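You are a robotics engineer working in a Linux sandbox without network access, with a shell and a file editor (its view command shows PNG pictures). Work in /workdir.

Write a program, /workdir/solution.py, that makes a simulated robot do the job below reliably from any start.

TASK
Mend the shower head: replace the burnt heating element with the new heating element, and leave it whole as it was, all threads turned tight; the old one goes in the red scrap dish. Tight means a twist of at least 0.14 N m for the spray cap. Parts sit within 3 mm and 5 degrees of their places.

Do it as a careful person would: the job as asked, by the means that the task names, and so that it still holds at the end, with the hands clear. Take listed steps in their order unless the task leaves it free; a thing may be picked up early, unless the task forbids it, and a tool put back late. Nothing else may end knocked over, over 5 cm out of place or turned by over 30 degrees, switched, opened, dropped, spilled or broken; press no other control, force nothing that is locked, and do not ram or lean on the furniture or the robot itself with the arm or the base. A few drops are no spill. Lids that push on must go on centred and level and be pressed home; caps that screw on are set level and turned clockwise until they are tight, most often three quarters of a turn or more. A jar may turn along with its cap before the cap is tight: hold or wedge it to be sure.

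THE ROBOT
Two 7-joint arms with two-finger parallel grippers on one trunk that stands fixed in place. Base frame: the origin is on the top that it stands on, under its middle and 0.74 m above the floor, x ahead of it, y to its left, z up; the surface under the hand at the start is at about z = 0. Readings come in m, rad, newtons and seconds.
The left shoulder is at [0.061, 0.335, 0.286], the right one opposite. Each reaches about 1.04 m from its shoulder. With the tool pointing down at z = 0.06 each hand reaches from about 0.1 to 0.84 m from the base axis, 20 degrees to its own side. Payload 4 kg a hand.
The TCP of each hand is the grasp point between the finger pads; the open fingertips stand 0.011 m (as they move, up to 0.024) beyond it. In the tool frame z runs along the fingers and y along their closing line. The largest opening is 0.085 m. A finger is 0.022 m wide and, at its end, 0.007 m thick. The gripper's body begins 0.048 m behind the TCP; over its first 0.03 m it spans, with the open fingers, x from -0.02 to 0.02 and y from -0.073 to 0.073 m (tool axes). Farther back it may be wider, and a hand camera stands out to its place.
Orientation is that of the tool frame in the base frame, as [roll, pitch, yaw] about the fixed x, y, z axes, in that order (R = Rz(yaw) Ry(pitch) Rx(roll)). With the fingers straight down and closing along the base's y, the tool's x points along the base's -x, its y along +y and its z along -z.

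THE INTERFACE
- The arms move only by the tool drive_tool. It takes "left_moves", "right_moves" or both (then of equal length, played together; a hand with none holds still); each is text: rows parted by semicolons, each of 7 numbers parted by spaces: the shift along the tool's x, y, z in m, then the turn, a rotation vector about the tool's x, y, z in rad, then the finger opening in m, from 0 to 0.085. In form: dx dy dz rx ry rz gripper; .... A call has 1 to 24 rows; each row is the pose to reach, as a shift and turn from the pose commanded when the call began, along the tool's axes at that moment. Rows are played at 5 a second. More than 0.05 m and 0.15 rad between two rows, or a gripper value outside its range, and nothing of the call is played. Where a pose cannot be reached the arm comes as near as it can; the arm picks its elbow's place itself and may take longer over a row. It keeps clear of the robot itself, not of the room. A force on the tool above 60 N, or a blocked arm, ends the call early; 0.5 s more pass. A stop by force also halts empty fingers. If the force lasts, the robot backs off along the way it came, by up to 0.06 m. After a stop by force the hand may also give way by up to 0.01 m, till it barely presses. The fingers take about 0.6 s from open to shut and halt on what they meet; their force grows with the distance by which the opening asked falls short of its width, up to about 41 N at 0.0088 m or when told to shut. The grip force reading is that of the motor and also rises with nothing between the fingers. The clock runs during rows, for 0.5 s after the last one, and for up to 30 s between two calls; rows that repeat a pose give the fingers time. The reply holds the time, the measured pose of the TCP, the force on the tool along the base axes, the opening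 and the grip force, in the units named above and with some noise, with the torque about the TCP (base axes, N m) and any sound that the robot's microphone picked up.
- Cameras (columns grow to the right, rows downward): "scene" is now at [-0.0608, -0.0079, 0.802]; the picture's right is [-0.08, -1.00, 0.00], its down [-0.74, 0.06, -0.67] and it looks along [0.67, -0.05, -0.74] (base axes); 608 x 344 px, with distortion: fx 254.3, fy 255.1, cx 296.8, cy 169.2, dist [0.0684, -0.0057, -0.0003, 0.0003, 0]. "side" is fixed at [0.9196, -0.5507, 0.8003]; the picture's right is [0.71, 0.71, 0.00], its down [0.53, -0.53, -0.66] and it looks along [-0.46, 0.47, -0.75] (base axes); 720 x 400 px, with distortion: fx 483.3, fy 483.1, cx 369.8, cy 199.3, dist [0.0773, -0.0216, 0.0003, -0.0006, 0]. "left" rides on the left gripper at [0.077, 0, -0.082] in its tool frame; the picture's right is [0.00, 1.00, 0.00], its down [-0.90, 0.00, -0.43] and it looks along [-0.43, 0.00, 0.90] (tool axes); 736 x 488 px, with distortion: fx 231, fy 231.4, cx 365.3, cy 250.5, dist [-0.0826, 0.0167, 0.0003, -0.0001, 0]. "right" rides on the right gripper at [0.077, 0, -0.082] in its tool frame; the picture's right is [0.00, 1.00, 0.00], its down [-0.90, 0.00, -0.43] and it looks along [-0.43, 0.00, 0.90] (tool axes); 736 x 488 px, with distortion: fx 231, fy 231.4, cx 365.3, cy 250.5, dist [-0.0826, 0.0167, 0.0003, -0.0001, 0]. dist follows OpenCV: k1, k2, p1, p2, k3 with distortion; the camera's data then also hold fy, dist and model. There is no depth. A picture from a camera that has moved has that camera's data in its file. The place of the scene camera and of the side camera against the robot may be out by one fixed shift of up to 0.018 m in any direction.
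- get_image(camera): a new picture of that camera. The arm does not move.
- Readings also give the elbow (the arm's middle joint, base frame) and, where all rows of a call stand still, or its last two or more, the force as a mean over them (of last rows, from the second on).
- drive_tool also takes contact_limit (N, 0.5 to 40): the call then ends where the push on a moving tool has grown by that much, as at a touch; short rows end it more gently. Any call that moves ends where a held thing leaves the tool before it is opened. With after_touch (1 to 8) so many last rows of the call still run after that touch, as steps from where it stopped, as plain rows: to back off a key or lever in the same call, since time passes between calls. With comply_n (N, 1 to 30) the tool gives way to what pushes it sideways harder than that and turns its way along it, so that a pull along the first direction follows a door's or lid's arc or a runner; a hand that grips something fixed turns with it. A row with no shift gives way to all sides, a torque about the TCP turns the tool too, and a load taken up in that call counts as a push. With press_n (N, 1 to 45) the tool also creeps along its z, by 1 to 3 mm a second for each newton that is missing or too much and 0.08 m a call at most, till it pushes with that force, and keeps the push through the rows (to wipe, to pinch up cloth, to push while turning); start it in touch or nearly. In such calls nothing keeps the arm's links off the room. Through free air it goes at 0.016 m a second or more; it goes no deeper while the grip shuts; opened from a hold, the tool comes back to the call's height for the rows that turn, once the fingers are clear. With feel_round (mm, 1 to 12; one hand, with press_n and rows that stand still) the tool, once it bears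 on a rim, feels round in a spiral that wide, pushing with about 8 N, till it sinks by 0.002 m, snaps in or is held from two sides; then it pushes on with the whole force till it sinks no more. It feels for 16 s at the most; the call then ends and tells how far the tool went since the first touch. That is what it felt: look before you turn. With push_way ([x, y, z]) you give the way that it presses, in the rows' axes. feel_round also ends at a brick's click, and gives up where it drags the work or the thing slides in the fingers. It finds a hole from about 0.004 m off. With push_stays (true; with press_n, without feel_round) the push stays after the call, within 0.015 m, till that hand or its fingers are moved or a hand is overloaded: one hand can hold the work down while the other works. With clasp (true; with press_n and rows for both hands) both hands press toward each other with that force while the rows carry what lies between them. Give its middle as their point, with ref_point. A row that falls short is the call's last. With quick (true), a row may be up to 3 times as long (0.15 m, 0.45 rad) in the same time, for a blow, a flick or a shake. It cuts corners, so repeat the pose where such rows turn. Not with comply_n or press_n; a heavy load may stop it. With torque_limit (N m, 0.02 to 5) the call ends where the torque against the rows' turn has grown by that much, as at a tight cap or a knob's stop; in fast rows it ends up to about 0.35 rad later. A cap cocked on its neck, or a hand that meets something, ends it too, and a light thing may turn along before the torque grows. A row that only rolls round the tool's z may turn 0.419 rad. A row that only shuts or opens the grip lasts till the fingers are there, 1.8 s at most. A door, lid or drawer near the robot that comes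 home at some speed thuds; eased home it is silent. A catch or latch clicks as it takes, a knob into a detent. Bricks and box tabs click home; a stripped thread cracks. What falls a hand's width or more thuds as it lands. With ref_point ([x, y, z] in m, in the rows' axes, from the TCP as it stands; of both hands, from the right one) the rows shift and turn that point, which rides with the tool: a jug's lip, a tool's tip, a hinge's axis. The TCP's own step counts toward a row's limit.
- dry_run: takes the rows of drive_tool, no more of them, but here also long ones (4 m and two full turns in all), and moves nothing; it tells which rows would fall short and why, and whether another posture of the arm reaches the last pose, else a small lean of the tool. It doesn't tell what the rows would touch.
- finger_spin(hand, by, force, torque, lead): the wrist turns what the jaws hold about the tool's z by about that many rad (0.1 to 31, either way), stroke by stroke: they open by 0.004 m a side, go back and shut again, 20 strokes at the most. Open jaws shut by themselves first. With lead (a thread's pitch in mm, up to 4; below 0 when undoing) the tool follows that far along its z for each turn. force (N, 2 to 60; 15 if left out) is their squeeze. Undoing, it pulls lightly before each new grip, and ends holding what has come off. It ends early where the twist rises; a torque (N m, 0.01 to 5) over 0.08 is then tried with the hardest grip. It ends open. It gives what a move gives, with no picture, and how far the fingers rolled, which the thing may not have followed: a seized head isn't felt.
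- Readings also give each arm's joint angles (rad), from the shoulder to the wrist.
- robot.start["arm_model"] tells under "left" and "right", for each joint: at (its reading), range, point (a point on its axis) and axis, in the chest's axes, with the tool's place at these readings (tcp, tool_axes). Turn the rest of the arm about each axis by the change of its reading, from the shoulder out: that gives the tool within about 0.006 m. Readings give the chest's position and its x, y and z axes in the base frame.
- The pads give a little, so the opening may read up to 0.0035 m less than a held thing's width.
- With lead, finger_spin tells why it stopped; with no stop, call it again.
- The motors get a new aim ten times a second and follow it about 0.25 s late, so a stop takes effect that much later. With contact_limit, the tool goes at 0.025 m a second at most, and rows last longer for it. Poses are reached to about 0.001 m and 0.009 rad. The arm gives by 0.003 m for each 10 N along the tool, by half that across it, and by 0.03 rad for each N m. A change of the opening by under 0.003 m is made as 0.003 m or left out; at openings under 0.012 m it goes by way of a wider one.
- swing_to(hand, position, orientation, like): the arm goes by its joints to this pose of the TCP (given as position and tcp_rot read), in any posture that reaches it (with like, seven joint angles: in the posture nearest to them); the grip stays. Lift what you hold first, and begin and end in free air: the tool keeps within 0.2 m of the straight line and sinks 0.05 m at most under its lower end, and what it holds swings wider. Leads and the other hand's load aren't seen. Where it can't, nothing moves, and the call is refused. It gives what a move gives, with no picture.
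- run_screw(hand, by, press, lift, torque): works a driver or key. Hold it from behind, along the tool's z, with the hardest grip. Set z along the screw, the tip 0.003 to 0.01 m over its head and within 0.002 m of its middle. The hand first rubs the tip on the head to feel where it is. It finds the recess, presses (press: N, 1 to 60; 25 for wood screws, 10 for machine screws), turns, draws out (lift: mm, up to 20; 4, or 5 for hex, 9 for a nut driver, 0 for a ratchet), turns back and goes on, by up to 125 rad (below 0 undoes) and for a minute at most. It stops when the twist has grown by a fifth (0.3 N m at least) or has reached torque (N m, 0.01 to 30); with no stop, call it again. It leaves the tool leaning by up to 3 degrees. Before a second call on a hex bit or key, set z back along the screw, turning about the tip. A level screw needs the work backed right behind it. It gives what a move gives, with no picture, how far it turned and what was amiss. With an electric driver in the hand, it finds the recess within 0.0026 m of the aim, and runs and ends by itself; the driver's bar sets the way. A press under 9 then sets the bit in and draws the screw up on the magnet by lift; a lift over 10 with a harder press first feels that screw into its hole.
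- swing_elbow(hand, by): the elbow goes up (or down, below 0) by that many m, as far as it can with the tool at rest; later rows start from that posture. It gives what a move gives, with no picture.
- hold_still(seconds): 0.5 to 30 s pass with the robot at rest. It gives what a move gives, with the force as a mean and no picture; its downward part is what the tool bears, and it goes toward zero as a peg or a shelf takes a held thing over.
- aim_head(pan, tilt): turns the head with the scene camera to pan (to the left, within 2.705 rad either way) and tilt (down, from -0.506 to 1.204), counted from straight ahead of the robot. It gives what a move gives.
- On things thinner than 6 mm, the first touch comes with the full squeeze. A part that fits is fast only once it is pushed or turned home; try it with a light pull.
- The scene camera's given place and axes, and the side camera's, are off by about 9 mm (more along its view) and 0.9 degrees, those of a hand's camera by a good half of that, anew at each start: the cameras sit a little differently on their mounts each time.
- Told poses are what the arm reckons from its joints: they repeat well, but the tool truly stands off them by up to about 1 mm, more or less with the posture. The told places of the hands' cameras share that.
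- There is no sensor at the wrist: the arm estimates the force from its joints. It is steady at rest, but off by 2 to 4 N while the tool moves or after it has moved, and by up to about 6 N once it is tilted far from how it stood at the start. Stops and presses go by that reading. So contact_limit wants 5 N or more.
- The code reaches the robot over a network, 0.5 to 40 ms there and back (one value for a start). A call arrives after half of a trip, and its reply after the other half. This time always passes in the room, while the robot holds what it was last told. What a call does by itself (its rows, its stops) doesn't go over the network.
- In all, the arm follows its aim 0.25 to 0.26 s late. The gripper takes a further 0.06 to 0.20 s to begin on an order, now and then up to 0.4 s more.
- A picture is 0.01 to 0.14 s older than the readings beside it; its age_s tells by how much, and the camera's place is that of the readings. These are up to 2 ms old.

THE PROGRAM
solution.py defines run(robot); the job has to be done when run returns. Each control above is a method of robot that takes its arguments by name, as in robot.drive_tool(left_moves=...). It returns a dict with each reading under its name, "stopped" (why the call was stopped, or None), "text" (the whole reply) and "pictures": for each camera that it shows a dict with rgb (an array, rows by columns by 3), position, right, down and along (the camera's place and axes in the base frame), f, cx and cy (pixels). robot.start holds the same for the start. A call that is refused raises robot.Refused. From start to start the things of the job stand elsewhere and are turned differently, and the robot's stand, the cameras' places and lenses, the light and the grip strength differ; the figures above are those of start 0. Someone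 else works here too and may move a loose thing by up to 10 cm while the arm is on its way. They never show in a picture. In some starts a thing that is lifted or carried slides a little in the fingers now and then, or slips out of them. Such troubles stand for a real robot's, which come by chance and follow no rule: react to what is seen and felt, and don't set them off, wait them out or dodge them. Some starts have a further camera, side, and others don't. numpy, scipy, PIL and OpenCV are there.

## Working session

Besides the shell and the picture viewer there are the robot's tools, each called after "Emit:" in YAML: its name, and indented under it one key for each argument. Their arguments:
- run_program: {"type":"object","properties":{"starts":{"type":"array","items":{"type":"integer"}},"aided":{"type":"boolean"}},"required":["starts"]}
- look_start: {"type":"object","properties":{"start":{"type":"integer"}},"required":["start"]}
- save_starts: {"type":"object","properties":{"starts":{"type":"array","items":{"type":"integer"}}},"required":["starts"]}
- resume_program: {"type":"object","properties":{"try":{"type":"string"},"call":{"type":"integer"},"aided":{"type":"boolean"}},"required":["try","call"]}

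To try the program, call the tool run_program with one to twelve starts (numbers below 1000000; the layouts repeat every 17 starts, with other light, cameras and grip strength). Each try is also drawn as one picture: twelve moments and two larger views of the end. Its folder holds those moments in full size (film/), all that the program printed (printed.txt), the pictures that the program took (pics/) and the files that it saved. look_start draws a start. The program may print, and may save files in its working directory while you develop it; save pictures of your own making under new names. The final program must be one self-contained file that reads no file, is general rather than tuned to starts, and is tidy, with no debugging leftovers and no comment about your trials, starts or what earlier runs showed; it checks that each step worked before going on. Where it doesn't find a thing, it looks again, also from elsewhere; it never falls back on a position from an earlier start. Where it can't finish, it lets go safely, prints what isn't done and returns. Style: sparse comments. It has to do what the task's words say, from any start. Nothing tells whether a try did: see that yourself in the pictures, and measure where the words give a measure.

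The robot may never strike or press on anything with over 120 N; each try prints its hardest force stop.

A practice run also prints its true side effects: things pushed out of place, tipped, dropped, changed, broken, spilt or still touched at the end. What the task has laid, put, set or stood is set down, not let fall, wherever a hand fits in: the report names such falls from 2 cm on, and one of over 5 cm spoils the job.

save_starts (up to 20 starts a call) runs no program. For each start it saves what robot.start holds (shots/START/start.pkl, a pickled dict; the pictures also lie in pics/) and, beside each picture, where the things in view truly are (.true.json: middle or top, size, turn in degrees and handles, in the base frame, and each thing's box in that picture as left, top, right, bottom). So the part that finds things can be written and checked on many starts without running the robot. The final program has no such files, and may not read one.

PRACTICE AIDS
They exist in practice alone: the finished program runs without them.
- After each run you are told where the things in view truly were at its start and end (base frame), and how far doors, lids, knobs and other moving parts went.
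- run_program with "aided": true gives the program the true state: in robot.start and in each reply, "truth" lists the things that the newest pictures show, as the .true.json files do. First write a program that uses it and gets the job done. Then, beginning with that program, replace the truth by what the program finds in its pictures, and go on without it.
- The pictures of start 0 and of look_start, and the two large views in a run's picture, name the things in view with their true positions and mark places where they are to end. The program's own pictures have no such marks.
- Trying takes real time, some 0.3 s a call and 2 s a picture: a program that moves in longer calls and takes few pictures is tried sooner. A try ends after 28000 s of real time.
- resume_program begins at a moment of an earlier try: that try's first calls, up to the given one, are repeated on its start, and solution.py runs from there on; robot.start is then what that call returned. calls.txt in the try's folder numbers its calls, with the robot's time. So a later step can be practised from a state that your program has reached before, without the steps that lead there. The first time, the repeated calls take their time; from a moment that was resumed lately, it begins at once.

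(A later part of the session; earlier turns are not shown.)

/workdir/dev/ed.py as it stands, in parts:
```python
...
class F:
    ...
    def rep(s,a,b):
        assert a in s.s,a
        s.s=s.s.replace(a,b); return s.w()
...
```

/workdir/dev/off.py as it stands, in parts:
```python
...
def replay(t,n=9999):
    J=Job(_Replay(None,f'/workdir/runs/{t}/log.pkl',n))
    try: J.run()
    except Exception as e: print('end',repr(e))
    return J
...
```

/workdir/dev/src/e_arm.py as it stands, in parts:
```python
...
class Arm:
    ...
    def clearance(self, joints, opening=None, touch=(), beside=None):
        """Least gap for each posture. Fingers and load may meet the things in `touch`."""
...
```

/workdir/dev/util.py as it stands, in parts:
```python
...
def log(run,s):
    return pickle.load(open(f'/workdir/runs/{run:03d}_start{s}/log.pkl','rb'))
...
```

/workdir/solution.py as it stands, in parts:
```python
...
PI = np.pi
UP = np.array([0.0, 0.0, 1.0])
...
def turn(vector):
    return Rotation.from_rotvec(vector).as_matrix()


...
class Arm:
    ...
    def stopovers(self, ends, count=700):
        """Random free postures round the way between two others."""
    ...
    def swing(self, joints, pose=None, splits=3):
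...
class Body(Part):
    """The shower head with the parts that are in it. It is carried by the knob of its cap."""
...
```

```bash
cd /workdir/dev; cat src/h_job.py
```

```text
class Job:
    LEANS = (0.0, 0.3, -0.3, 0.5, -0.5, 0.7, 0.9)

    def __init__(self, robot):
        self.rig = Rig(robot)
        self.space = self.rig.space
        self.dish = Thing('scrap dish', 'red', 0.058, 0.025)
        self.tray = Thing('tray', 'green', 0.09, 0.012)
        self.cap = Part('spray cap', 'white', 0.06, 0.056, 0.044, 0.0625, 0.056)
        self.disc = Part('baffle disc', 'grey', 0.042, 0.016, 0.022, 0.0295, 0.084)
        self.chamber = Part('heating chamber', 'blue', 0.022, 0.057, 0.044, 0.054, 0.036, snaps=True)
        self.old = Element('burnt element', 'black')
        self.new = Element('new element', 'orange')
        self.body = Body([self.old, self.chamber, self.disc, self.cap])
        self.space.things = [self.body, self.dish, self.tray, self.new]
        self.main = self.helper = None

    def survey(self):
        rig = self.rig
        for arm in rig.arms:
            arm.rise()
        shoulders = {}
        for arm in sorted(rig.arms, key=lambda arm: -abs(arm.position[1])):
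            arm.go(arm.rest_pose(azimuth(arm.position - arm.chain.shoulder)))
            arm.go(arm.rest_pose())
            shoulders[arm] = [arm.look()]
            arm.grip(0)
            shoulders[arm].append(arm.look())
            arm.grip(0.085)
        far = []
        for pan in (-0.8, 0.8, 0.0):
            rig.call('aim_head', pan=pan, tilt=1.0)
            far.append(rig.look('scene'))
        near = sum(shoulders.values(), [])
        for view in far + near:
            view.learn_table(plane(np.array([0.2, 0, 0]), 0.2, 0.02))
        for arm, views in shoulders.items():
            arm.note_ledge(views)
        wanted = [(self.body, 0.055, 0.06), (self.tray, 0.068, 0.006), (self.dish, 0.042, 0.015)]
        for thing, radius, z in wanted:
            thing.position = at_height(best_spot(far, thing.colour, radius, np.array([0.2, 0, z]), 0.85)[0], 0)
        self.main, self.helper = sorted(rig.arms, key=lambda arm: abs(norm((self.body.position - arm.chain.shoulder)[:2]) - 0.46))
        for arm, things in ((self.helper, [self.body, self.tray]), (self.main, [self.dish, self.tray, self.body])):
            near += [self.overlook(arm, thing.position) for thing in things]
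            if arm is self.helper:
                arm.go(arm.rest_pose())
        wood = np.concatenate([thing.position + 0.12 * heading(around(30)) for thing, _, _ in wanted])
        for view in far + near:
            view.learn_table(wood)
        for thing, radius, z in wanted:
            place, score = best_spot(near[-3:], thing.colour, radius, at_height(thing.position, z), 0.25)
            thing.position = at_height(place, 0)
        for view in far + near:
            self.space.carve(view, 7 if view in far else 4, self.body.position)
        self.space.wood[norm(self.space.ground - self.body.position, axis=2) < 0.125] += 0.01
        self.space.refresh()
        self.new.position = at_height(self.tray.position, 0.004)
        self.find(near[-1], self.body)
        self.find(near[-2], self.new)
        self.home = Pose(self.body.position, self.body.rotation)
        print('main', self.main.side, [(len(a.ledge), a.ledge[norm(a.ledge - a.chain.shoulder, axis=1).argmin()]) for a in rig.arms if len(a.ledge)])

    def overlook(self, arm, place):
        out = azimuth(place - arm.chain.shoulder)
        arm.go(arm.choose([Pose(at_height(place, z) - back * heading(out), downward(out, lean, out + PI), 8 * abs(back) + abs(lean - 0.45) - 4 * z)
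                           for back, lean, z in product(np.arange(-0.2, 0.6, 0.05), (0, 0.45, 0.8), (0.53, 0.6, 0.67))]))
        return arm.look()

    def locate(self, arm, thing):
        before = thing.position
        self.find(arm.look(), thing)
        return norm(thing.position - before)

    def contacts(self, *things):
        return [*things, self.body, self.tray, self.dish]

    def approach(self, arm, thing, poses, rise, back, **surroundings):
        """Looks at a thing from near one of `poses()` till it stays put; gives that pose."""
        for _ in range(5):
            pose = arm.choose(poses(), [(0, 0), (rise, back)], touch=self.contacts(thing), **surroundings)
            arm.go(pose.raised(rise, back))
            if self.locate(arm, thing) < 0.015:
                return min(poses(), key=lambda other: norm(other.rotation - pose.rotation) + norm(other.position - pose.position))
        raise Trouble(f'the {thing.name} does not stay in one place')

    def calibrate(self, arm):
        arm.grip(0.085)
        pose = self.approach(arm, self.body, self.cap.grasps, 0.05, 0)
        for angle, rise, back in ((0, 0.09, 0.08), (-2.0, 0.06, 0.04), (2.0, 0.06, 0.04), (0, 0.03, 0.07), (0, 0.02, 0)):
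            yaw = azimuth(pose.rotation[:, 0]) + angle
            arm.go(arm.choose([Pose(p.position, p.rotation, abs(wrap(azimuth(p.rotation[:, 0]) - yaw))).raised(rise, back) for p in self.cap.grasps()], touch=self.contacts()))
            arm.look()

    def close_on(self, arm, part, pose):
        arm.move(at_height(pose.position, max(arm.position[2], pose.position[2])), pose.rotation)
        arm.settle(pose)
        if abs(arm.grip(0) - part.width) > 0.004:
            raise Trouble(f'the grip missed the {part.name}')
        offset, rotation = (part.position - arm.position) @ arm.rotation, pose.rotation.T @ part.rotation
        part.grasp = Pose(offset * [1, 0, 1], rotation)
        arm.look()

    def carry(self, arm, part):
        centres = (part.outline() - arm.position) @ arm.rotation
        arm.load = np.column_stack([centres, np.full(len(centres), 0.01)])
        (self.body.parts if part in self.body.parts else self.space.things).remove(part)

    def take(self, arm, part, leans=(0.0,)):
        arm.grip(part.opening)
        pose = self.approach(arm, part, lambda: part.grasps(leans), 0.04, 0.03)
        self.close_on(arm, part, pose)
        self.carry(arm, part)
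        arm.move(arm.position + 0.035 * UP, step=0.012)

    def release(self, arm, part, rise=0.045):
        part.position = arm.position + arm.rotation @ part.grasp.position
        part.rotation = arm.rotation @ part.grasp.rotation
        arm.grip(part.opening)
        arm.load = arm.load[:0]
        if part not in self.body.parts:
            self.space.things.append(part)
        arm.move(arm.position + rise * UP, step=0.02)

    def free_places(self, part, reach, spacing):
        """Bare places on the table with their costs, near the shower head and in the main arm's reach."""
        edge, bare = self.space.table()
        ground = self.space.ground
        distance = lambda point: norm((ground - point)[..., :2], axis=2)
        away = np.min([distance(top) - radius for thing in self.space.things if thing is not part for top, radius in thing.pillars()], 0)
        room = np.min([edge - 0.03, bare - 0.008, away], 0) - max(part.radius, 0.03)
        cost = 3 * distance(self.body.position) + 25 * (0.04 - room).clip(0) + 10 * (0.14 - edge).clip(0)
        out = distance(self.main.chain.shoulder)
        cost[(room < 0.01) | (out < reach[0]) | (out > reach[1])] = np.inf
        while np.isfinite(cost.min()):
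            place = ground.reshape(-1, 3)[cost.argmin()]
            yield place, cost.min()
            cost[distance(place) < spacing] = np.inf

    def lower(self, arm, pose):
        arm.go(pose.raised(0.035))
        arm.look()
        arm.move(pose.position + 0.012 * UP, pose.rotation)
        if not arm.move(pose.position - 0.008 * UP, pose.rotation, step=0.002, contact_limit=5):
            raise Trouble('there is nothing to set it on')

    def set_down(self, arm, part, poses):
        self.lower(arm, arm.choose(poses, [(0,), (0.045, 0.03)], touch=[part]))
        self.release(arm, part)
        part.stand(at_height(part.position, 0), part.yaw)

    def park(self, arm, part):
        yaw = azimuth((arm.rotation @ part.grasp.rotation)[:, 0])
        self.set_down(arm, part, [part.tool_pose(place, turn((yaw + angle) * UP), cost + 0.1 * abs(wrap(angle)))
                                  for (place, cost), angle in product(self.free_places(part, (0.28, 0.67), 0.04), around(6))])

    def bring_near(self):
        """Moves the shower head to where the arm is strong enough to pull and both hands have room."""
        arm, body, home = self.main, self.body, self.home
        sites = [(place, cost + 1) for place, cost in self.free_places(body, (0.32, 0.5), 0.06)][:10]
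        sites.append((home.position, 40 * max(norm((home.position - arm.chain.shoulder)[:2]) - 0.5, 0)))
        options, parts = [], body.parts
        body.parts = [self.chamber]
        for place, cost in sites:
            body.stand(place, body.yaw)
            options += [(cost + plan[0], place) for plan in self.pull_plans(self.chamber)[:1]]
        body.parts = parts
        body.stand(home.position, body.yaw)
        if not options:
            raise Trouble('there is no place to work at')
        place = min(options, key=lambda option: option[0])[1]
        if place is not home.position:
            self.take(arm, body)
            self.set_down(arm, body, [body.tool_pose(place, turn(angle * UP) @ home.rotation, 0.3 * abs(wrap(angle))) for angle in around(18)])

    def put_back(self):
        arm, body, home = self.main, self.body, self.home
        if norm(body.position - home.position) > 0.02 or norm(turn_vector(body.rotation.T @ home.rotation)) > 0.2:
            self.take(arm, body)
            self.set_down(arm, body, [body.tool_pose(home.position, turn(angle * UP) @ home.rotation, 9 * abs(angle)) for angle in (0, 0.2, -0.2)])

    def discard(self, arm, part):
        def poses():
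            return [part.tool_pose(at_height(self.dish.position, 0.004 + 0.012 * abs(lean)), turn(yaw * UP) @ turn([0, lean, 0]), 5 * abs(lean))
                    for yaw, lean in product(around(16), (0, 0.15, -0.15, 0.3, -0.3, 0.45, -0.45))]
        self.lower(arm, self.approach(arm, self.dish, poses, 0.05, 0))
        self.release(arm, part)
        part.stand(at_height(part.position, 0.004), part.yaw)

    def screw(self, angle, press, step=0.3):
        """Turns the gripped cap counter-clockwise by an angle, with new grips as needed."""
        arm, sense = self.main, np.sign(angle)
        around_cap = dict(opening=self.cap.opening, touch=self.contacts())
        for _ in range(12):
            room = arm.twist_room(sense, **around_cap)
            if room < min(abs(angle), 0.6):
                self.regrip(sense, abs(angle) - room + 0.5)
                room = arm.twist_room(sense, **around_cap)
            stroke, yaw = sense * min(room, abs(angle), 19 * step), arm.yaw
            arm.twist(stroke, Body.PITCH, step, press_n=press)
            angle -= stroke + wrap(arm.yaw - yaw - stroke)
            if sense * angle < 0.08:
                return
        raise Trouble('the wrist has no room to turn the cap')

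    def regrip(self, sense, angle):
        arm = self.main
        place = arm.position
        arm.move(place + (0.0003 * max(arm.read('force')[2], 0)) * UP)
        arm.grip(self.cap.opening)
        arm.twist(-sense * min(angle, arm.twist_room(-sense, touch=self.contacts())), step=0.38)
        arm.settle(Pose(place, downward(arm.yaw)))
        if abs(arm.grip(0) - self.cap.width) > 0.004:
            raise Trouble('the grip missed the spray cap')

    def unscrew(self):
        arm, cap = self.main, self.cap
        arm.grip(cap.opening)
        pose = self.approach(arm, self.body, cap.grasps, 0.035, 0)
        arm.twist(-arm.twist_room(-1, touch=self.contacts()) + 0.2, step=0.38)
        self.locate(arm, self.body)
        self.close_on(arm, cap, Pose(cap.grasps()[0].position, downward(arm.yaw)))
        self.screw(0.6, 30, 0.1)
        self.locate(arm, self.body)
        self.screw(Body.THREAD + 0.3, 10)
        self.locate(arm, self.body)
        self.carry(arm, cap)
        arm.move(at_height(arm.position, 0.185), step=0.012)

    def pull_plans(self, part):
        """Costs of grips on a part with holds on the rim that go with them, the best first."""
        arm, plans, contacts = self.main, [], self.contacts()
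        shifts = [(0.005,), (0.012, 0, 0.04)]
        post = [v[..., :SHOULDER, :] if v.ndim > 1 else v[:SHOULDER] for v in arm.spheres()]
        holds = self.helper.rank(self.body.rim_poses(), shifts, opening=0, touch=contacts, beside=post)
        holds = list({id(hold.position): hold for hold in holds[::-1]}.values())
        for pose in arm.rank(part.grasps(), [(0,), (0.06,), (0.04, 0.03)], opening=part.opening, touch=contacts)[:30]:
            if not holds or plans and pose.cost + min(hold.cost for hold in holds) > plans[0][0]:
                break
            centres, radii = arm.spheres([arm.posture(pose.raised(rise)) for rise in (0, 0.05)], part.width)
            skew = lambda hold: 1.5 * wrap(azimuth(hold.rotation[:, 2]) - azimuth(pose.rotation[:, 1]), PI) ** 2
            fitting = sorted(holds, key=lambda hold: hold.cost + skew(hold))[:30]
            fitting = [Pose(hold.position, hold.rotation, skew(hold) + abs(hold.rotation[2, 2] + 0.5)) for hold in fitting]
            for hold in self.helper.rank(fitting, shifts, opening=0, touch=contacts, beside=(centres.reshape(1, -1, 3), np.tile(radii, 2)))[:1]:
                plans = sorted(plans + [(pose.cost + hold.cost, pose, hold)], key=lambda plan: plan[0])
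        return plans

    def pull(self, part):
        arm, helper = self.main, self.helper
        arm.grip(part.opening)
        helper.grip(0)
        for _ in range(4):
            place = self.body.position
            plans = self.pull_plans(part)
            if not plans:
                raise Trouble('the two hands have no room at the shower head')
            _, pose, hold = plans[0]
            arm.go(pose.raised(0.04, 0.03))
            if self.locate(arm, self.body) < 0.01:
                break
        self.close_on(arm, part, min(part.grasps(), key=lambda other: norm(other.rotation - pose.rotation)))
        hold.position = hold.position + self.body.position - place
        ready = hold.raised(0.012, out=0.04)
        helper.go(ready)
        helper.move(hold.position + 0.008 * UP, hold.rotation, step=0.015)
        helper.move(hold.position - 0.008 * UP, step=0.0015, contact_limit=6)
        self.rig.heard = ''
        for _ in range(10):
            arm.move(arm.position + 0.004 * UP, step=0.002)
            if 'pop' in self.rig.heard:
                break
        else:
            raise Trouble(f'the {part.name} does not come off')
        self.carry(arm, part)
        arm.move(at_height(arm.position, part.hold + 0.1), step=0.012)
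        helper.move(hold.position + 0.012 * UP)
        helper.move(ready.position)
        helper.go(helper.rest_pose())

    def fit(self, part):
        arm, body = self.main, self.body
        lift = Body.PITCH * Body.THREAD / (2 * PI) if part is self.cap else 0.001 * part.snaps

        def poses():
            return [part.tool_pose(at_height(body.position, part.seat + lift), turn((body.yaw + angle) * UP), 0.3 * bool(angle))
                    for angle in part.seat_yaws()]
        clear = max([body.height] + [other.seat + other.height for other in self.body.parts]) + 0.02 - part.seat - lift
        pose = self.approach(arm, body, poses, clear, 0.02 + part.radius)
        arm.move(pose.position + clear * UP, pose.rotation)
        arm.look()
        hops = [np.zeros(3), *0.0014 * heading(around(6)), *0.0028 * heading(around(12))]
        for hop in hops:
            arm.settle(Pose(pose.position + hop + 0.012 * UP, pose.rotation), part.grasp.position)
            arm.move(pose.position + hop - 0.004 * UP, pose.rotation, step=0.002, contact_limit=6)
            if arm.position[2] < pose.position[2] + 0.0025:
                break
            arm.move(arm.position + 0.006 * UP)
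        else:
            raise Trouble(f'the {part.name} does not go in')
        self.body.parts.append(part)
        if part.snaps:
            self.rig.heard = ''
            for press in (15, 25, 35, 45, 45):
                arm.drive(np.zeros((5, 6)), press_n=press)
                if 'snap' in self.rig.heard:
                    break
            arm.move(arm.position + (0.0003 * max(arm.read('force')[2], 0)) * UP)
        if part is not self.cap:
            self.release(arm, part)
            body.stand(body.position, body.yaw)
            arm.look()

    def tighten(self):
        arm = self.main
        self.screw(0.6 - Body.THREAD, 10)
        self.locate(arm, self.body)
        for _ in range(4):
            yaw = self.body.yaw
            self.screw(-0.45, 30, 0.1)
            self.locate(arm, self.body)
            if wrap(yaw - self.body.yaw) > 0.1:
                break
        arm.move(arm.position + (0.0003 * max(arm.read('force')[2], 0)) * UP)
        self.release(arm, self.cap)
        self.locate(arm, self.body)

    def fetch(self):
        new = self.new
        options = [(pose.cost + 2 * (arm is self.helper), pose, arm) for arm in self.rig.arms
                   for pose in arm.rank(new.grasps(self.LEANS), [(0, 0), (0.04, 0.03)], opening=new.opening, touch=self.contacts(new),
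                                        beside=arm.partner.spheres(arm.partner.posture(arm.partner.rest_pose())))[:1]]
        if not options:
            raise Trouble('the new element is out of reach')
        _, pose, arm = min(options, key=lambda option: option[0])
        if arm is self.helper or pose.rotation[2, 2] > -0.99:
            arm.partner.go(arm.partner.rest_pose())
            self.take(arm, new, self.LEANS)
            self.park(arm, new)
            self.helper.go(self.helper.rest_pose())

    def run(self):
        self.survey()
        arm = self.main
        self.calibrate(arm)
        self.bring_near()
        self.fetch()
        self.unscrew()
        self.park(arm, self.cap)
        self.take(arm, self.disc)
        self.park(arm, self.disc)
        self.pull(self.chamber)
        self.park(arm, self.chamber)
        self.pull(self.old)
        self.discard(arm, self.old)
        for part in (self.new, self.chamber, self.disc, self.cap):
            self.take(arm, part)
            self.fit(part)
        self.tighten()
        self.put_back()
        arm.go(arm.rest_pose())


def run(robot):
    Job(robot).run()
```

```bash
cd /workdir/dev; cat aid.py dbg.py ed.py lg.py off.py util.py
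```

```text
def _find(self, view, thing):
    names = {'shower head': 'shower body', 'scrap dish': 'red scrap dish', 'spray cap': 'spray cap', 'baffle disc': 'baffle', 'heating chamber': 'chamber', 'burnt element': 'burnt', 'new element': 'new heating'}
    if thing in self.body.parts: thing = self.body
    for e in _LOG[::-1]:
        for t in e.get('truth', []):
            if thing is self.dish and t['name'] == 'shower scrap':
                thing.stand(at_height(t['top'], 0), 0); return
            if names[thing.name] in t['name']:
                y = np.radians(t['yaw']); p = at_height(t['centre'], t['foot_top_z'][0])
                if thing is self.body: p = p + 0.0227 * heading(y)
                thing.stand(p, y); return
    print('no truth', thing.name)
Job.find = _find


# ---- development harness ----
import pickle as _pk, time as _tm, traceback as _tb
np.set_printoptions(precision=4, suppress=True, linewidth=200)
_LOG = []
_call = Rig.call
_T = [_tm.process_time()]
def _logged(self, control, **a):
    cpu = _tm.process_time() - _T[0]
    try:
        r = _call(self, control, **a)
    except self.robot.Refused as e:
        print('REFUSED', control, a, e); raise
    _T[0] = _tm.process_time()
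    who = [f.name for f in _tb.extract_stack()[:-1] if 'solution' in f.filename and f.name not in ('run', '_run', 'drive', '<module>')]
    e = dict(self.reading); e.update(control=control, args=a, who=who, cpu=cpu, pictures=r.get('pictures'), mounts=[x.mount.copy() for x in self.arms])
    e.pop('arm_model', None)
    _LOG.append(e)
    for l in r['text'].split('\n'):
        if l and control != 'get_image' and not l.startswith(('left_', 'right_', 'chest', 'head pan', 'time_s')) and 'joints allow' not in l and 'changed by as much' not in l:
            print('   >', len(_LOG), '/'.join(who[-3:]), l[:200])
    return r
Rig.call = _logged
_run = run
class _Replay:
    def __init__(s, robot, path, n):
        s.robot, s.n, s.k = robot, n, 0
        s.start, s.log = _pk.load(open(path, 'rb')); s.Refused = getattr(robot, 'Refused', KeyError)
    def __getattr__(s, name):
        def f(**a):
            if s.k >= min(s.n, len(s.log)): return getattr(s.robot, name)(**a)
            e = s.log[s.k]; s.k += 1
            assert e['control'] == name, (s.k, name, e['control'])
            return e
        return f
_RESUME = None
def run(robot):
    if _RESUME: robot = _Replay(robot, '/workdir/runs/%s/log.pkl' % _RESUME[0], _RESUME[1])
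    try:
        _run(robot)
    except Exception as e:
        print('FAIL', repr(e), '/'.join('%s:%d' % (f.name, f.lineno) for f in _tb.extract_tb(e.__traceback__)[2:]))
    finally:
        _pk.dump((dict(robot.start), _LOG), open('log.pkl', 'wb'))
        print('calls', len(_LOG), 'pics', sum(bool(e['pictures']) for e in _LOG), 'time', _LOG[-1]['time_s'], 'cpu %.1f' % sum(e['cpu'] for e in _LOG))
import re
class F:
    def __init__(s,n):
        import glob
        s.f=glob.glob('/workdir/dev/src/%s_*.py'%n)[0]; s.s=open(s.f).read()
    def rep(s,a,b):
        assert a in s.s,a
        s.s=s.s.replace(a,b); return s.w()
    def sub(s,name,new,cls=None):
        o=s.s.index('class '+cls) if cls else 0
        m=re.compile(r'^    def %s\(.*?\n(?=\n    def |\n\n|\Z)'%name,re.S|re.M).search(s.s,o); assert m,name
        s.s=s.s[:m.start()]+new.lstrip('\n')+s.s[m.end()+(not new):]; return s.w()
    def w(s): open(s.f,'w').write(s.s); return s
import sys
from util import *
from scipy.spatial.transform import Rotation
SH={'shower body':'B','spray cap':'C','baffle disc':'D','heating chamber':'H','burnt heating element':'O','new heating element':'N','red scrap dish':'R','small green tray':'T'}
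def state(e):
    o={}
    for t in e.get('truth',[]):
        if t['name'] in SH:
            p=np.array([*t['centre'][:2],t['foot_top_z'][0]]);y=np.radians(t['yaw'])
            if t['name']=='shower body': p[:2]+=.0227*np.array([np.cos(y),np.sin(y)])
            o[SH[t['name']]]=(*np.round(p*1000).astype(int).tolist(),int(t['yaw']),int(t.get('tilt',0)))
    return o
if __name__=='__main__':
  r,s=int(sys.argv[1]),int(sys.argv[2]);a=int(sys.argv[3]) if len(sys.argv)>3 else 0;b=int(sys.argv[4]) if len(sys.argv)>4 else 9999
  only=sys.argv[5] if len(sys.argv)>5 else ''
  S,L=log(r,s);prev={}
  for k,e in enumerate(L,1):
    A=e['args'];side=A.get('hand') or A.get('camera') or ('left' if 'left_moves' in A else 'right')
    if side=='scene': side='right'
    st=state(e);ch=' '.join('%s%s'%(n,str(v).replace(' ','')) for n,v in st.items() if prev.get(n)!=v);prev.update(st)
    if a<=k<=b and (not only or (only=='ch' and ch) or only in e['who']):
        R=Rotation.from_euler('xyz',e[side+'_tcp_rot']).as_matrix()
        print(k,'%.0f'%e['time_s'],'/'.join(e['who'][-3:]),side[0],'%.1f %.1f %.1f'%tuple(np.array(e[side+'_position'])*1000),'y%.0f'%np.degrees(np.arctan2(R[1,0],R[0,0])),'w%.1f'%(e[side+'_grip_width']*1000),'F%.0f,%.0f,%.0f'%tuple(e[side+'_force']),'T%.2f'%e[side+'_wrist_torque'][2] if 'press_n' in A else '','STOP' if e['stopped'] else '',ch)
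from util import *
exec(compile(src()+open('dbg.py').read()+open('aid.py').read(),'solution','exec'))
def replay(t,n=9999):
    J=Job(_Replay(None,f'/workdir/runs/{t}/log.pkl',n))
    try: J.run()
    except Exception as e: print('end',repr(e))
    return J
def mapimg(J):
    sp=J.space;edge,bare=sp.table();h=(sp.taken*sp.grid[...,2]).max(2)
    a=np.dstack([h/.48*255,(edge>0)*100+(np.minimum(edge,bare)>0)*80,sp.taken[...,12]*255])
    for p in [t.position for t in sp.things]+[x.chain.shoulder for x in J.rig.arms]: i,j=((p-sp.ORIGIN)/sp.CELL).round().astype(int)[:2];a[i-1:i+2,j-1:j+2]=255
    return a[::-1,::-1][5:105,20:140]
def views(run,s,sel=lambda k,e:True):
    S,L=log(run,s);out=[]
    class FR: start=S
    rig=Rig(FR)
    for k,e in enumerate(L,1):
        if e['pictures'] and sel(k,e):
            rig.reading.update(e);rig.call=lambda *a,**b:e
            v=rig.look(list(e['pictures'])[0]);v.e=e;v.k=k;out.append(v)
    return out
def rect(v,c,reach,cell):
    g=plane(np.array(c,float),reach,cell)
    return np.dstack([v.sample(v.rgb[...,i],g) for i in range(3)])[::-1,::-1].copy()
import json,glob,pickle,numpy as np,cv2
from PIL import Image
np.set_printoptions(precision=4,suppress=True,linewidth=200)
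def tru(s):
    T={}
    for f in glob.glob(f'/workdir/shots/{s}/pics/*.true.json'):
        for t in json.load(open(f))['things']: T[t['name']]=t
    return T
def start(s): return pickle.load(open(f'/workdir/shots/{s}/start.pkl','rb'))
def mont(ims,cols,out='/workdir/v/a.png',sc=1):
    ims=[Image.open(f).convert('RGB') if isinstance(f,str) else Image.fromarray(np.clip(f,0,255).astype(np.uint8)).convert('RGB') for f in ims]
    w=max(i.width for i in ims);h=max(i.height for i in ims)
    M=Image.new('RGB',(w*cols,h*((len(ims)+cols-1)//cols)))
    for k,i in enumerate(ims): M.paste(i,((k%cols)*w,(k//cols)*h))
    if sc!=1: M=M.resize((int(M.width*sc),int(M.height*sc)),Image.LANCZOS)
    M.save(out)
def shots(run,pat='shot_*'):
    d=glob.glob(f'/workdir/runs/{run:03d}_*')[0]
    return [pickle.load(open(f,'rb')) for f in sorted(glob.glob(f'{d}/{pat}.pkl'))]
def P(o): return list(o['pictures'].values())[0]
def log(run,s):
    return pickle.load(open(f'/workdir/runs/{run:03d}_start{s}/log.pkl','rb'))
def src(pat='*'):
    return ''.join(open(f).read() for f in sorted(glob.glob(f'/workdir/dev/src/{pat}_*.py')))
```

```bash
cd /workdir; ls runs | tail -20; ls runs/027_start16; nproc; free -g; df -h /workdir | tail -1; cd dev; python lg.py 27 16 130 200 | tail -30
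```

```text
022_start43
022_start44
022_start47
022_start48
022_start49
023_start16
023_start49
024_start49
025_start16
025_start34
025_start36
025_start49
026_start16
026_start34
026_start36
026_start49
027_start16
027_start34
027_start36
027_start44
calls.txt
film
film.png
log.pkl
pics
printed.txt
solution.py
2
               total        used        free      shared  buff/cache   available
Mem:               3           0           3           0           0           3
Swap:              0           0           0
/dev/vda        252G  2.9G   79G   4% /
```

View /workdir/runs/027_start16/film.png

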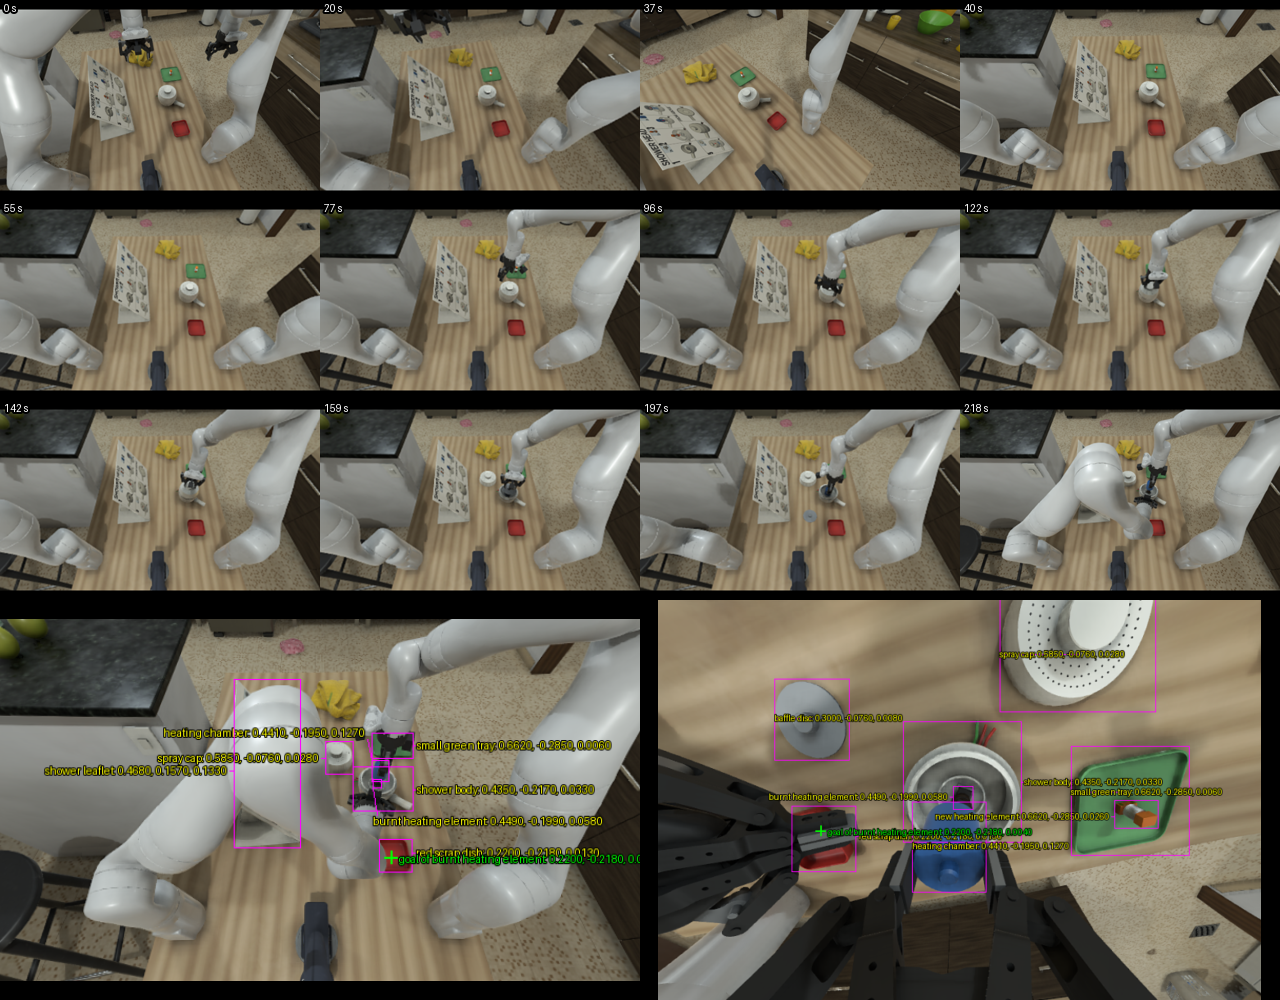

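```bash
cd /workdir/dev; python lg.py 27 16 85 200 | tail -42; cat ../runs/027_start16/printed.txt
```

```text
86 158 close_on/settle/move r 441.3 -195.2 112.4 y165 w45.6 F-1,2,0   
87 159 close_on/settle/move r 441.3 -195.0 113.9 y165 w45.6 F-1,1,0   
88 160 close_on/settle/move r 440.4 -195.4 113.7 y165 w45.6 F-1,1,1   
89 160 close_on/settle/move r 440.9 -195.4 113.6 y165 w45.6 F-0,1,1   
90 161 close_on/settle/move r 440.9 -195.4 113.6 y165 w45.6 F-0,1,1   
91 162 take/close_on/grip r 440.9 -195.4 113.6 y165 w21.6 F-0,1,1   D(441,-196,84,52,0)
92 162 close_on/look/look r 440.9 -195.4 113.6 y165 w21.6 F-0,1,1   
93 163 take/move r 441.1 -195.7 148.6 y165 w21.6 F0,1,-1   B(441,-196,0,52,0) D(441,-196,119,52,0)
94 165 lower/go/swing r 372.7 -171.9 142.9 y153 w21.6 F-0,0,-0   D(372,-173,113,40,0)
95 167 lower/go/swing r 299.0 -74.8 64.4 y165 w21.6 F1,0,-1   D(299,-76,34,52,0)
96 167 lower/look/look r 299.0 -74.8 64.4 y165 w21.6 F1,0,-1   H(441,-196,36,52,0)
97 168 set_down/lower/move r 301.5 -74.8 41.3 y165 w21.6 F-0,0,0   D(301,-76,11,52,0)
98 170 set_down/lower/move r 299.5 -74.9 29.7 y165 w21.6 F1,1,1  STOP D(300,-76,0,52,0)
99 171 set_down/release/grip r 299.6 -74.9 29.7 y165 w46.4 F1,1,0   
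100 172 set_down/release/move r 300.0 -75.5 75.1 y165 w46.4 F2,1,1   
101 174 pull/grip r 300.0 -75.5 75.0 y165 w68.5 F2,1,1   
102 175 pull/grip l 180.1 637.7 600.1 y69 w0.0 F2,-1,-0   
103 179 pull/go/swing r 415.3 -169.4 136.0 y91 w68.5 F2,0,2   
104 180 pull/go/move r 433.6 -224.6 129.3 y75 w68.5 F2,1,1   
105 180 locate/look/look r 433.6 -224.6 129.3 y75 w68.5 F2,1,1   
106 181 pull/close_on/move r 440.5 -195.8 129.6 y75 w68.5 F-0,-1,0   
107 182 close_on/settle/move r 441.5 -196.0 90.5 y75 w68.8 F1,1,1   
108 182 close_on/settle/move r 440.2 -195.9 89.4 y75 w68.5 F1,1,0   
109 183 close_on/settle/move r 441.4 -196.1 90.8 y75 w68.5 F0,1,-0   
110 184 close_on/settle/move r 441.6 -196.0 89.5 y75 w68.5 F0,1,-0   
111 184 close_on/settle/move r 440.1 -195.9 90.4 y75 w68.5 F0,1,0   
112 186 pull/close_on/grip r 440.5 -196.6 90.6 y75 w44.0 F0,1,0   B(440,-195,0,52,0) H(440,-195,36,52,0)
113 186 close_on/look/look r 440.5 -196.6 90.6 y75 w44.0 F0,1,0   
114 198 pull/go/swing l 321.8 540.2 541.0 y-22 w0.0 F4,-1,0   
115 202 pull/go/swing l 294.6 -97.2 284.9 y174 w0.0 F2,5,2   
116 204 pull/go/swing l 352.3 -163.5 118.2 y160 w0.0 F3,4,2   
117 206 pull/move l 381.8 -175.0 93.7 y160 w0.0 F3,3,4   
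118 208 pull/move l 383.6 -176.2 84.6 y160 w0.0 F2,3,4  STOP 
119 210 pull/move r 439.5 -196.6 92.1 y75 w44.0 F1,2,-6   B(440,-195,1,52,0) H(440,-195,38,52,0)
120 211 pull/move r 440.1 -196.8 94.9 y75 w44.0 F0,1,-10   B(441,-196,4,52,1) H(440,-196,40,52,0)
121 212 pull/move r 440.6 -196.6 98.3 y75 w44.0 F0,-1,-14   B(441,-196,7,52,1) H(441,-195,44,52,1)
122 213 pull/move r 440.4 -197.2 100.5 y75 w44.0 F1,-2,-17   B(442,-196,8,52,1) H(441,-196,46,52,1)
123 214 pull/move r 440.8 -197.6 103.2 y75 w44.0 F1,-2,-20   B(442,-197,10,53,2) H(441,-196,48,52,2)
124 215 pull/move r 441.0 -196.4 115.1 y75 w44.0 F-1,1,-0   B(449,-199,0,54,0) H(441,-195,60,53,1)
125 216 pull/move r 440.5 -196.3 153.4 y75 w44.0 F1,2,-0   B(448,-199,0,54,0) H(441,-195,98,53,1)
126 217 pull/move l 383.3 -175.3 97.0 y160 w0.0 F3,2,1   
127 218 pull/move l 352.0 -163.3 119.6 y160 w0.0 F3,3,2   
main right []
   > 124 pull/move heard: pop
FAIL Trouble('the left arm finds no free way') run:1017/pull:944/go:538/route:522
calls 127 pics 29 time 218.2 cpu 13.9
```

```bash
cd /workdir/dev; cat > t8.py <<'E'
from off import *
J=replay('027_start16')
h=J.helper
S,L=log(27,16)
Q=np.array([L[k-1]['left_joint angles'] for k in (102,114,115,116,127)])
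print(Q)
print(h.clearance(Q))
for a,b in zip(Q,Q[1:]):
    print(h.clearance(np.linspace(a,b,20)))
E
python t8.py
```

```text
main right []
   > 124 pull/move heard: pop
end Trouble('the left arm finds no free way')
[[-0.977 -0.033  0.211  0.956  0.01   1.92  -0.01 ]
 [ 0.272 -0.183  0.08   1.689  0.974  1.677  0.473]
 [ 1.597  0.279  0.028  2.295  1.754  0.883  0.424]
 [ 1.438  0.796 -0.021  1.997  1.798  0.895  0.412]
 [ 1.428  0.789 -0.031  1.998  1.794  0.894  0.422]]
[0.0954 0.046  0.018  0.0385 0.0397]
[0.0954 0.0861 0.0775 0.0694 0.062  0.0559 0.0517 0.0487 0.0468 0.0469 0.0486 0.0486 0.0467 0.0452 0.0433 0.0415 0.0411 0.0443 0.0451 0.046 ]
[0.046  0.0409 0.0349 0.0284 0.0264 0.0341 0.0472 0.0652 0.0856 0.0623 0.0558 0.0632 0.037  0.0197 0.042  0.0684 0.0792 0.0612 0.0379 0.018 ]
[0.018  0.0175 0.0155 0.0144 0.0145 0.0156 0.0178 0.0211 0.0253 0.0258 0.0259 0.027  0.0291 0.0321 0.0351 0.0354 0.0377 0.0413 0.0424 0.0385]
[0.0385 0.0385 0.0386 0.0387 0.0387 0.0388 0.0389 0.0389 0.039  0.0391 0.0391 0.0392 0.0392 0.0393 0.0394 0.0394 0.0395 0.0396 0.0396 0.0397]
```

```bash
cd /workdir/dev; cat > x.py <<'E'
from ed import F
e=F('e')
e.rep("        self.mount = np.zeros(6)\n","        self.mount = np.zeros(6)\n        self.visited = np.zeros((0, 7))\n")
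e.rep("nodes = np.r_[ends, self.stopovers(ends)]","nodes = np.r_[ends, self.visited[-6:], self.stopovers(ends)]")
e.rep("""            self.swing(joints)
        if abs""","""            self.swing(joints)
            self.visited = np.r_[self.visited, [joints]]
        if abs""")
h=F('h')
h.rep("turn((body.yaw + angle) * UP), 0.3 * bool(angle))","turn((body.yaw + unwound + angle) * UP), 0.3 * bool(angle))")
h.rep("        lift = Body.PITCH * Body.THREAD / (2 * PI) if part is self.cap else 0.001 * part.snaps\n","        unwound = Body.THREAD * (part is self.cap)\n        lift = Body.PITCH * unwound / (2 * PI) + 0.001 * part.snaps\n")
E
python x.py; cat src/*.py dbg.py aid.py > ../solution.py; python -c "
import py_compile;py_compile.compile('../solution.py')"
```

```text
(no output)
```

Emit:
run_program:
  starts: [16,1,7,4,6,8,3,5]
  aided: true

```text
start 16: the program ran to its end; ended at 206 s after 124 calls; force stops 0; side effects: shower cup is still touched; picture: runs/028_start16/film.png
truly, at the start (base frame, m): shower body middle [0.426, -0.212, 0.033], turned 49.0 degrees; new heating element middle [0.662, -0.285, 0.026], turned -3.0 degrees; spray cap middle [0.441, -0.195, 0.084], turned 49.0 degrees; shower scrap top [0.22, -0.218, 0.004], turned -1.0 degrees; shower leaflet middle [0.468, 0.157, 0.133], turned 4.0 degrees; small green tray middle [0.662, -0.285, 0.006], turned -3.0 degrees; red scrap dish middle [0.22, -0.218, 0.013], turned -1.0 degrees
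truly, at the end (base frame, m): shower body middle [0.437, -0.219, 0.033], turned 53.0 degrees; baffle disc middle [0.3, -0.076, 0.008], turned 51.0 degrees; new heating element middle [0.662, -0.285, 0.026], turned -3.0 degrees; heating chamber middle [0.443, -0.198, 0.134], turned 53.0 degrees; spray cap middle [0.584, -0.076, 0.028], turned -83.0 degrees; burnt heating element middle [0.45, -0.2, 0.058], turned 53.0 degrees; shower scrap top [0.22, -0.218, 0.004], turned -1.0 degrees; red scrap dish middle [0.22, -0.218, 0.013], turned -1.0 degrees; small green tray middle [0.662, -0.285, 0.006], turned -3.0 degrees; shower leaflet middle [0.468, 0.157, 0.133], turned 4.0 degrees
truly, parts that move: kitchen light switch slides from 0 (shut) to 4 (open) mm: -0 at the start, -0 to -0 on the way, -0 at the end
main right []
   > 121 pull/move heard: pop
FAIL Trouble('the left arm finds no free way') run:1020/pull:946/go:539/route:523
calls 124 pics 29 time 205.8 cpu 7.8

start 1: the program ran to its end; ended at 432 s after 299 calls; force stops 0; side effects: none; picture: runs/028_start1/film.png
truly, at the start (base frame, m): shower body middle [0.237, 0.089, 0.033], turned 75.0 degrees; new heating element middle [0.234, 0.324, 0.026], turned 68.0 degrees; spray cap middle [0.243, 0.111, 0.084], turned 75.0 degrees; shower scrap top [0.169, -0.114, 0.004], turned 90.0 degrees; small green tray middle [0.234, 0.324, 0.006], turned 68.0 degrees; red scrap dish middle [0.169, -0.114, 0.013], turned 90.0 degrees
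truly, at the end (base frame, m): shower body middle [0.228, 0.092, 0.033], turned 69.0 degrees; new heating element middle [0.237, 0.113, 0.058], turned 69.0 degrees; spray cap middle [0.237, 0.113, 0.084], turned 68.0 degrees; burnt heating element middle [0.17, -0.114, 0.026], turned 68.0 degrees; shower scrap top [0.169, -0.114, 0.004], turned 90.0 degrees
main right []
   > 125 pull/move heard: pop
   > 156 pull/move heard: pop
   > 191 fit heard: snap
   > 221 fit heard: snap
calls 299 pics 58 time 431.8 cpu 8.7

start 7: the program ran to its end; ended at 501 s after 336 calls; force stops 0; side effects: none; picture: runs/028_start7/film.png
truly, at the start (base frame, m): shower body middle [0.325, 0.27, 0.033], turned 123.0 degrees; new heating element middle [0.203, 0.498, 0.026], turned 64.0 degrees; spray cap middle [0.312, 0.289, 0.084], turned 123.0 degrees; shower scrap top [0.207, 0.074, 0.004], turned 93.0 degrees; red scrap dish middle [0.207, 0.074, 0.013], turned 93.0 degrees; small green tray middle [0.203, 0.498, 0.006], turned 64.0 degrees
truly, at the end (base frame, m): shower body middle [0.324, 0.269, 0.033], turned 122.0 degrees; new heating element middle [0.312, 0.288, 0.058], turned 122.0 degrees; spray cap middle [0.312, 0.288, 0.084], turned 122.0 degrees; burnt heating element middle [0.207, 0.074, 0.026], turned 90.0 degrees; shower scrap top [0.207, 0.074, 0.004], turned 93.0 degrees
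main left []
   > 138 pull/move heard: pop
   > 167 pull/move heard: pop
   > 206 fit heard: snap
   > 231 fit heard: snap
calls 336 pics 63 time 500.8 cpu 9.5

start 4: the program ran to its end; ended at 552 s after 385 calls; force stops 0; side effects: none; picture: runs/028_start4/film.png
truly, at the start (base frame, m): shower body middle [0.611, -0.252, 0.033], turned -39.0 degrees; new heating element middle [0.872, -0.235, 0.026], turned 29.0 degrees; spray cap middle [0.629, -0.266, 0.084], turned -39.0 degrees; shower scrap top [0.428, -0.21, 0.004], turned 8.0 degrees; red scrap dish middle [0.428, -0.21, 0.013], turned 8.0 degrees; shower leaflet middle [0.672, 0.142, 0.133], turned -8.0 degrees
truly, at the end (base frame, m): shower body middle [0.612, -0.252, 0.033], turned -39.0 degrees; new heating element middle [0.63, -0.266, 0.058], turned -40.0 degrees; spray cap middle [0.63, -0.266, 0.084], turned -40.0 degrees; burnt heating element middle [0.428, -0.21, 0.026], turned 68.0 degrees; shower scrap top [0.428, -0.21, 0.004], turned 8.0 degrees
main right []
   > 160 pull/move heard: pop
   > 191 pull/move heard: pop
   > 230 fit heard: snap
   > 257 fit heard: snap
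calls 385 pics 68 time 551.7 cpu 12.0

start 6: the program ran to its end; ended at 491 s after 368 calls; force stops 0; side effects: shower new is still touched; picture: runs/028_start6/film.png
truly, at the start (base frame, m): shower body middle [0.639, -0.152, 0.033], turned -9.0 degrees; new heating element middle [0.88, -0.184, 0.026], turned 11.0 degrees; spray cap middle [0.661, -0.156, 0.084], turned -9.0 degrees; shower scrap top [0.446, -0.186, 0.004], turned -6.0 degrees; red scrap dish middle [0.446, -0.186, 0.013], turned -6.0 degrees; shower leaflet middle [0.682, 0.169, 0.133], turned 8.0 degrees
truly, at the end (base frame, m): shower body middle [0.542, -0.302, 0.033], turned 26.0 degrees; baffle disc middle [0.721, -0.271, 0.008], turned 25.0 degrees; new heating element middle [0.566, -0.293, 0.071], turned 26.0 degrees; heating chamber middle [0.706, -0.149, 0.029], turned 26.0 degrees; spray cap middle [0.51, -0.046, 0.028], turned -121.0 degrees; burnt heating element middle [0.446, -0.186, 0.026], turned 45.0 degrees; shower scrap top [0.446, -0.186, 0.004], turned -6.0 degrees; red scrap dish middle [0.446, -0.186, 0.013], turned -6.0 degrees; small green tray middle [0.88, -0.184, 0.006], turned 11.0 degrees
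main right []
   > 178 pull/move heard: pop
   > 210 pull/move heard: pop
FAIL Trouble('the new element does not go in') run:1026/fit:968
calls 368 pics 44 time 491.3 cpu 11.5

start 8: the program ran to its end; ended at 551 s after 373 calls; force stops 0; side effects: none; picture: runs/028_start8/film.png
truly, at the start (base frame, m): shower body middle [0.616, -0.266, 0.033], turned -40.0 degrees; new heating element middle [0.829, -0.216, 0.026], turned 9.0 degrees; spray cap middle [0.634, -0.281, 0.084], turned -40.0 degrees; shower scrap top [0.426, -0.194, 0.004], turned 4.0 degrees; red scrap dish middle [0.426, -0.194, 0.013], turned 4.0 degrees; shower leaflet middle [0.654, 0.193, 0.133], turned 18.0 degrees
truly, at the end (base frame, m): shower body middle [0.617, -0.267, 0.033], turned -40.0 degrees; new heating element middle [0.634, -0.281, 0.058], turned -40.0 degrees; spray cap middle [0.634, -0.281, 0.084], turned -41.0 degrees; burnt heating element middle [0.427, -0.194, 0.026], turned 67.0 degrees; shower scrap top [0.427, -0.194, 0.004], turned 4.0 degrees
main right []
   > 160 pull/move heard: pop
   > 190 pull/move heard: pop
   > 239 fit heard: snap
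   > 268 fit heard: snap
calls 373 pics 66 time 550.5 cpu 11.3

start 3: the program ran to its end; ended at 242 s after 148 calls; force stops 0; side effects: shower cup is still touched; picture: runs/028_start3/film.png
truly, at the start (base frame, m): shower body middle [0.534, -0.041, 0.033], turned 24.0 degrees; new heating element middle [0.663, 0.177, 0.026], turned 49.0 degrees; spray cap middle [0.555, -0.032, 0.084], turned 24.0 degrees; shower scrap top [0.375, -0.134, 0.004], turned 45.0 degrees; shower leaflet middle [0.319, 0.283, 0.133], turned 39.0 degrees; red scrap dish middle [0.375, -0.134, 0.013], turned 45.0 degrees; small green tray middle [0.663, 0.177, 0.006], turned 49.0 degrees
truly, at the end (base frame, m): shower body middle [0.401, 0.005, 0.033], turned 29.0 degrees; baffle disc middle [0.511, -0.09, 0.008], turned 30.0 degrees; new heating element middle [0.57, 0.015, 0.022], turned 49.0 degrees; heating chamber middle [0.421, 0.016, 0.065], turned 29.0 degrees; spray cap middle [0.479, 0.165, 0.028], turned -108.0 degrees; shower scrap top [0.375, -0.134, 0.004], turned 45.0 degrees; red scrap dish middle [0.375, -0.134, 0.013], turned 45.0 degrees; shower leaflet middle [0.319, 0.283, 0.133], turned 39.0 degrees; small green tray middle [0.663, 0.177, 0.006], turned 49.0 degrees
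truly, parts that move: syrup box flap turns from 0 (shut) to 150 (open) degrees: 4 at the start, 4 to 4 on the way, 4 at the end
main right [(275, array([0.09  , 0.44  , 0.3258]))]
FAIL Trouble('the left arm finds no free way') run:1020/pull:932/go:539/route:523
calls 148 pics 35 time 241.5 cpu 6.1

start 5: the program ran to its end; ended at 236 s after 146 calls; force stops 0; side effects: shower body is still touched; shower cup is still touched; picture: runs/028_start5/film.png
truly, at the start (base frame, m): shower body middle [0.539, -0.006, 0.033], turned 37.0 degrees; new heating element middle [0.694, 0.209, 0.026], turned 47.0 degrees; spray cap middle [0.557, 0.008, 0.084], turned 37.0 degrees; shower scrap top [0.354, -0.084, 0.004], turned 54.0 degrees; shower leaflet middle [0.328, 0.284, 0.133], turned 46.0 degrees; red scrap dish middle [0.354, -0.084, 0.013], turned 54.0 degrees; small green tray middle [0.694, 0.209, 0.006], turned 47.0 degrees
truly, at the end (base frame, m): shower body middle [0.458, 0.061, 0.061], turned 27.0 degrees; baffle disc middle [0.63, 0.046, 0.008], turned 25.0 degrees; new heating element middle [0.694, 0.209, 0.026], turned 47.0 degrees; heating chamber middle [0.481, 0.064, 0.093], turned 27.0 degrees; spray cap middle [0.511, -0.091, 0.028], turned -119.0 degrees; shower scrap top [0.354, -0.084, 0.004], turned 54.0 degrees; red scrap dish middle [0.354, -0.084, 0.013], turned 54.0 degrees; shower leaflet middle [0.328, 0.284, 0.133], turned 46.0 degrees; small green tray middle [0.694, 0.209, 0.006], turned 47.0 degrees
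truly, parts that move: syrup box flap turns from 0 (shut) to 150 (open) degrees: 4 at the start, 4 to 4 on the way, 4 at the end
main left [(276, array([0.1049, 0.4351, 0.3257]))]
FAIL Trouble('the heating chamber does not come off') run:1020/pull:941
calls 146 pics 32 time 236.0 cpu 7.0
```

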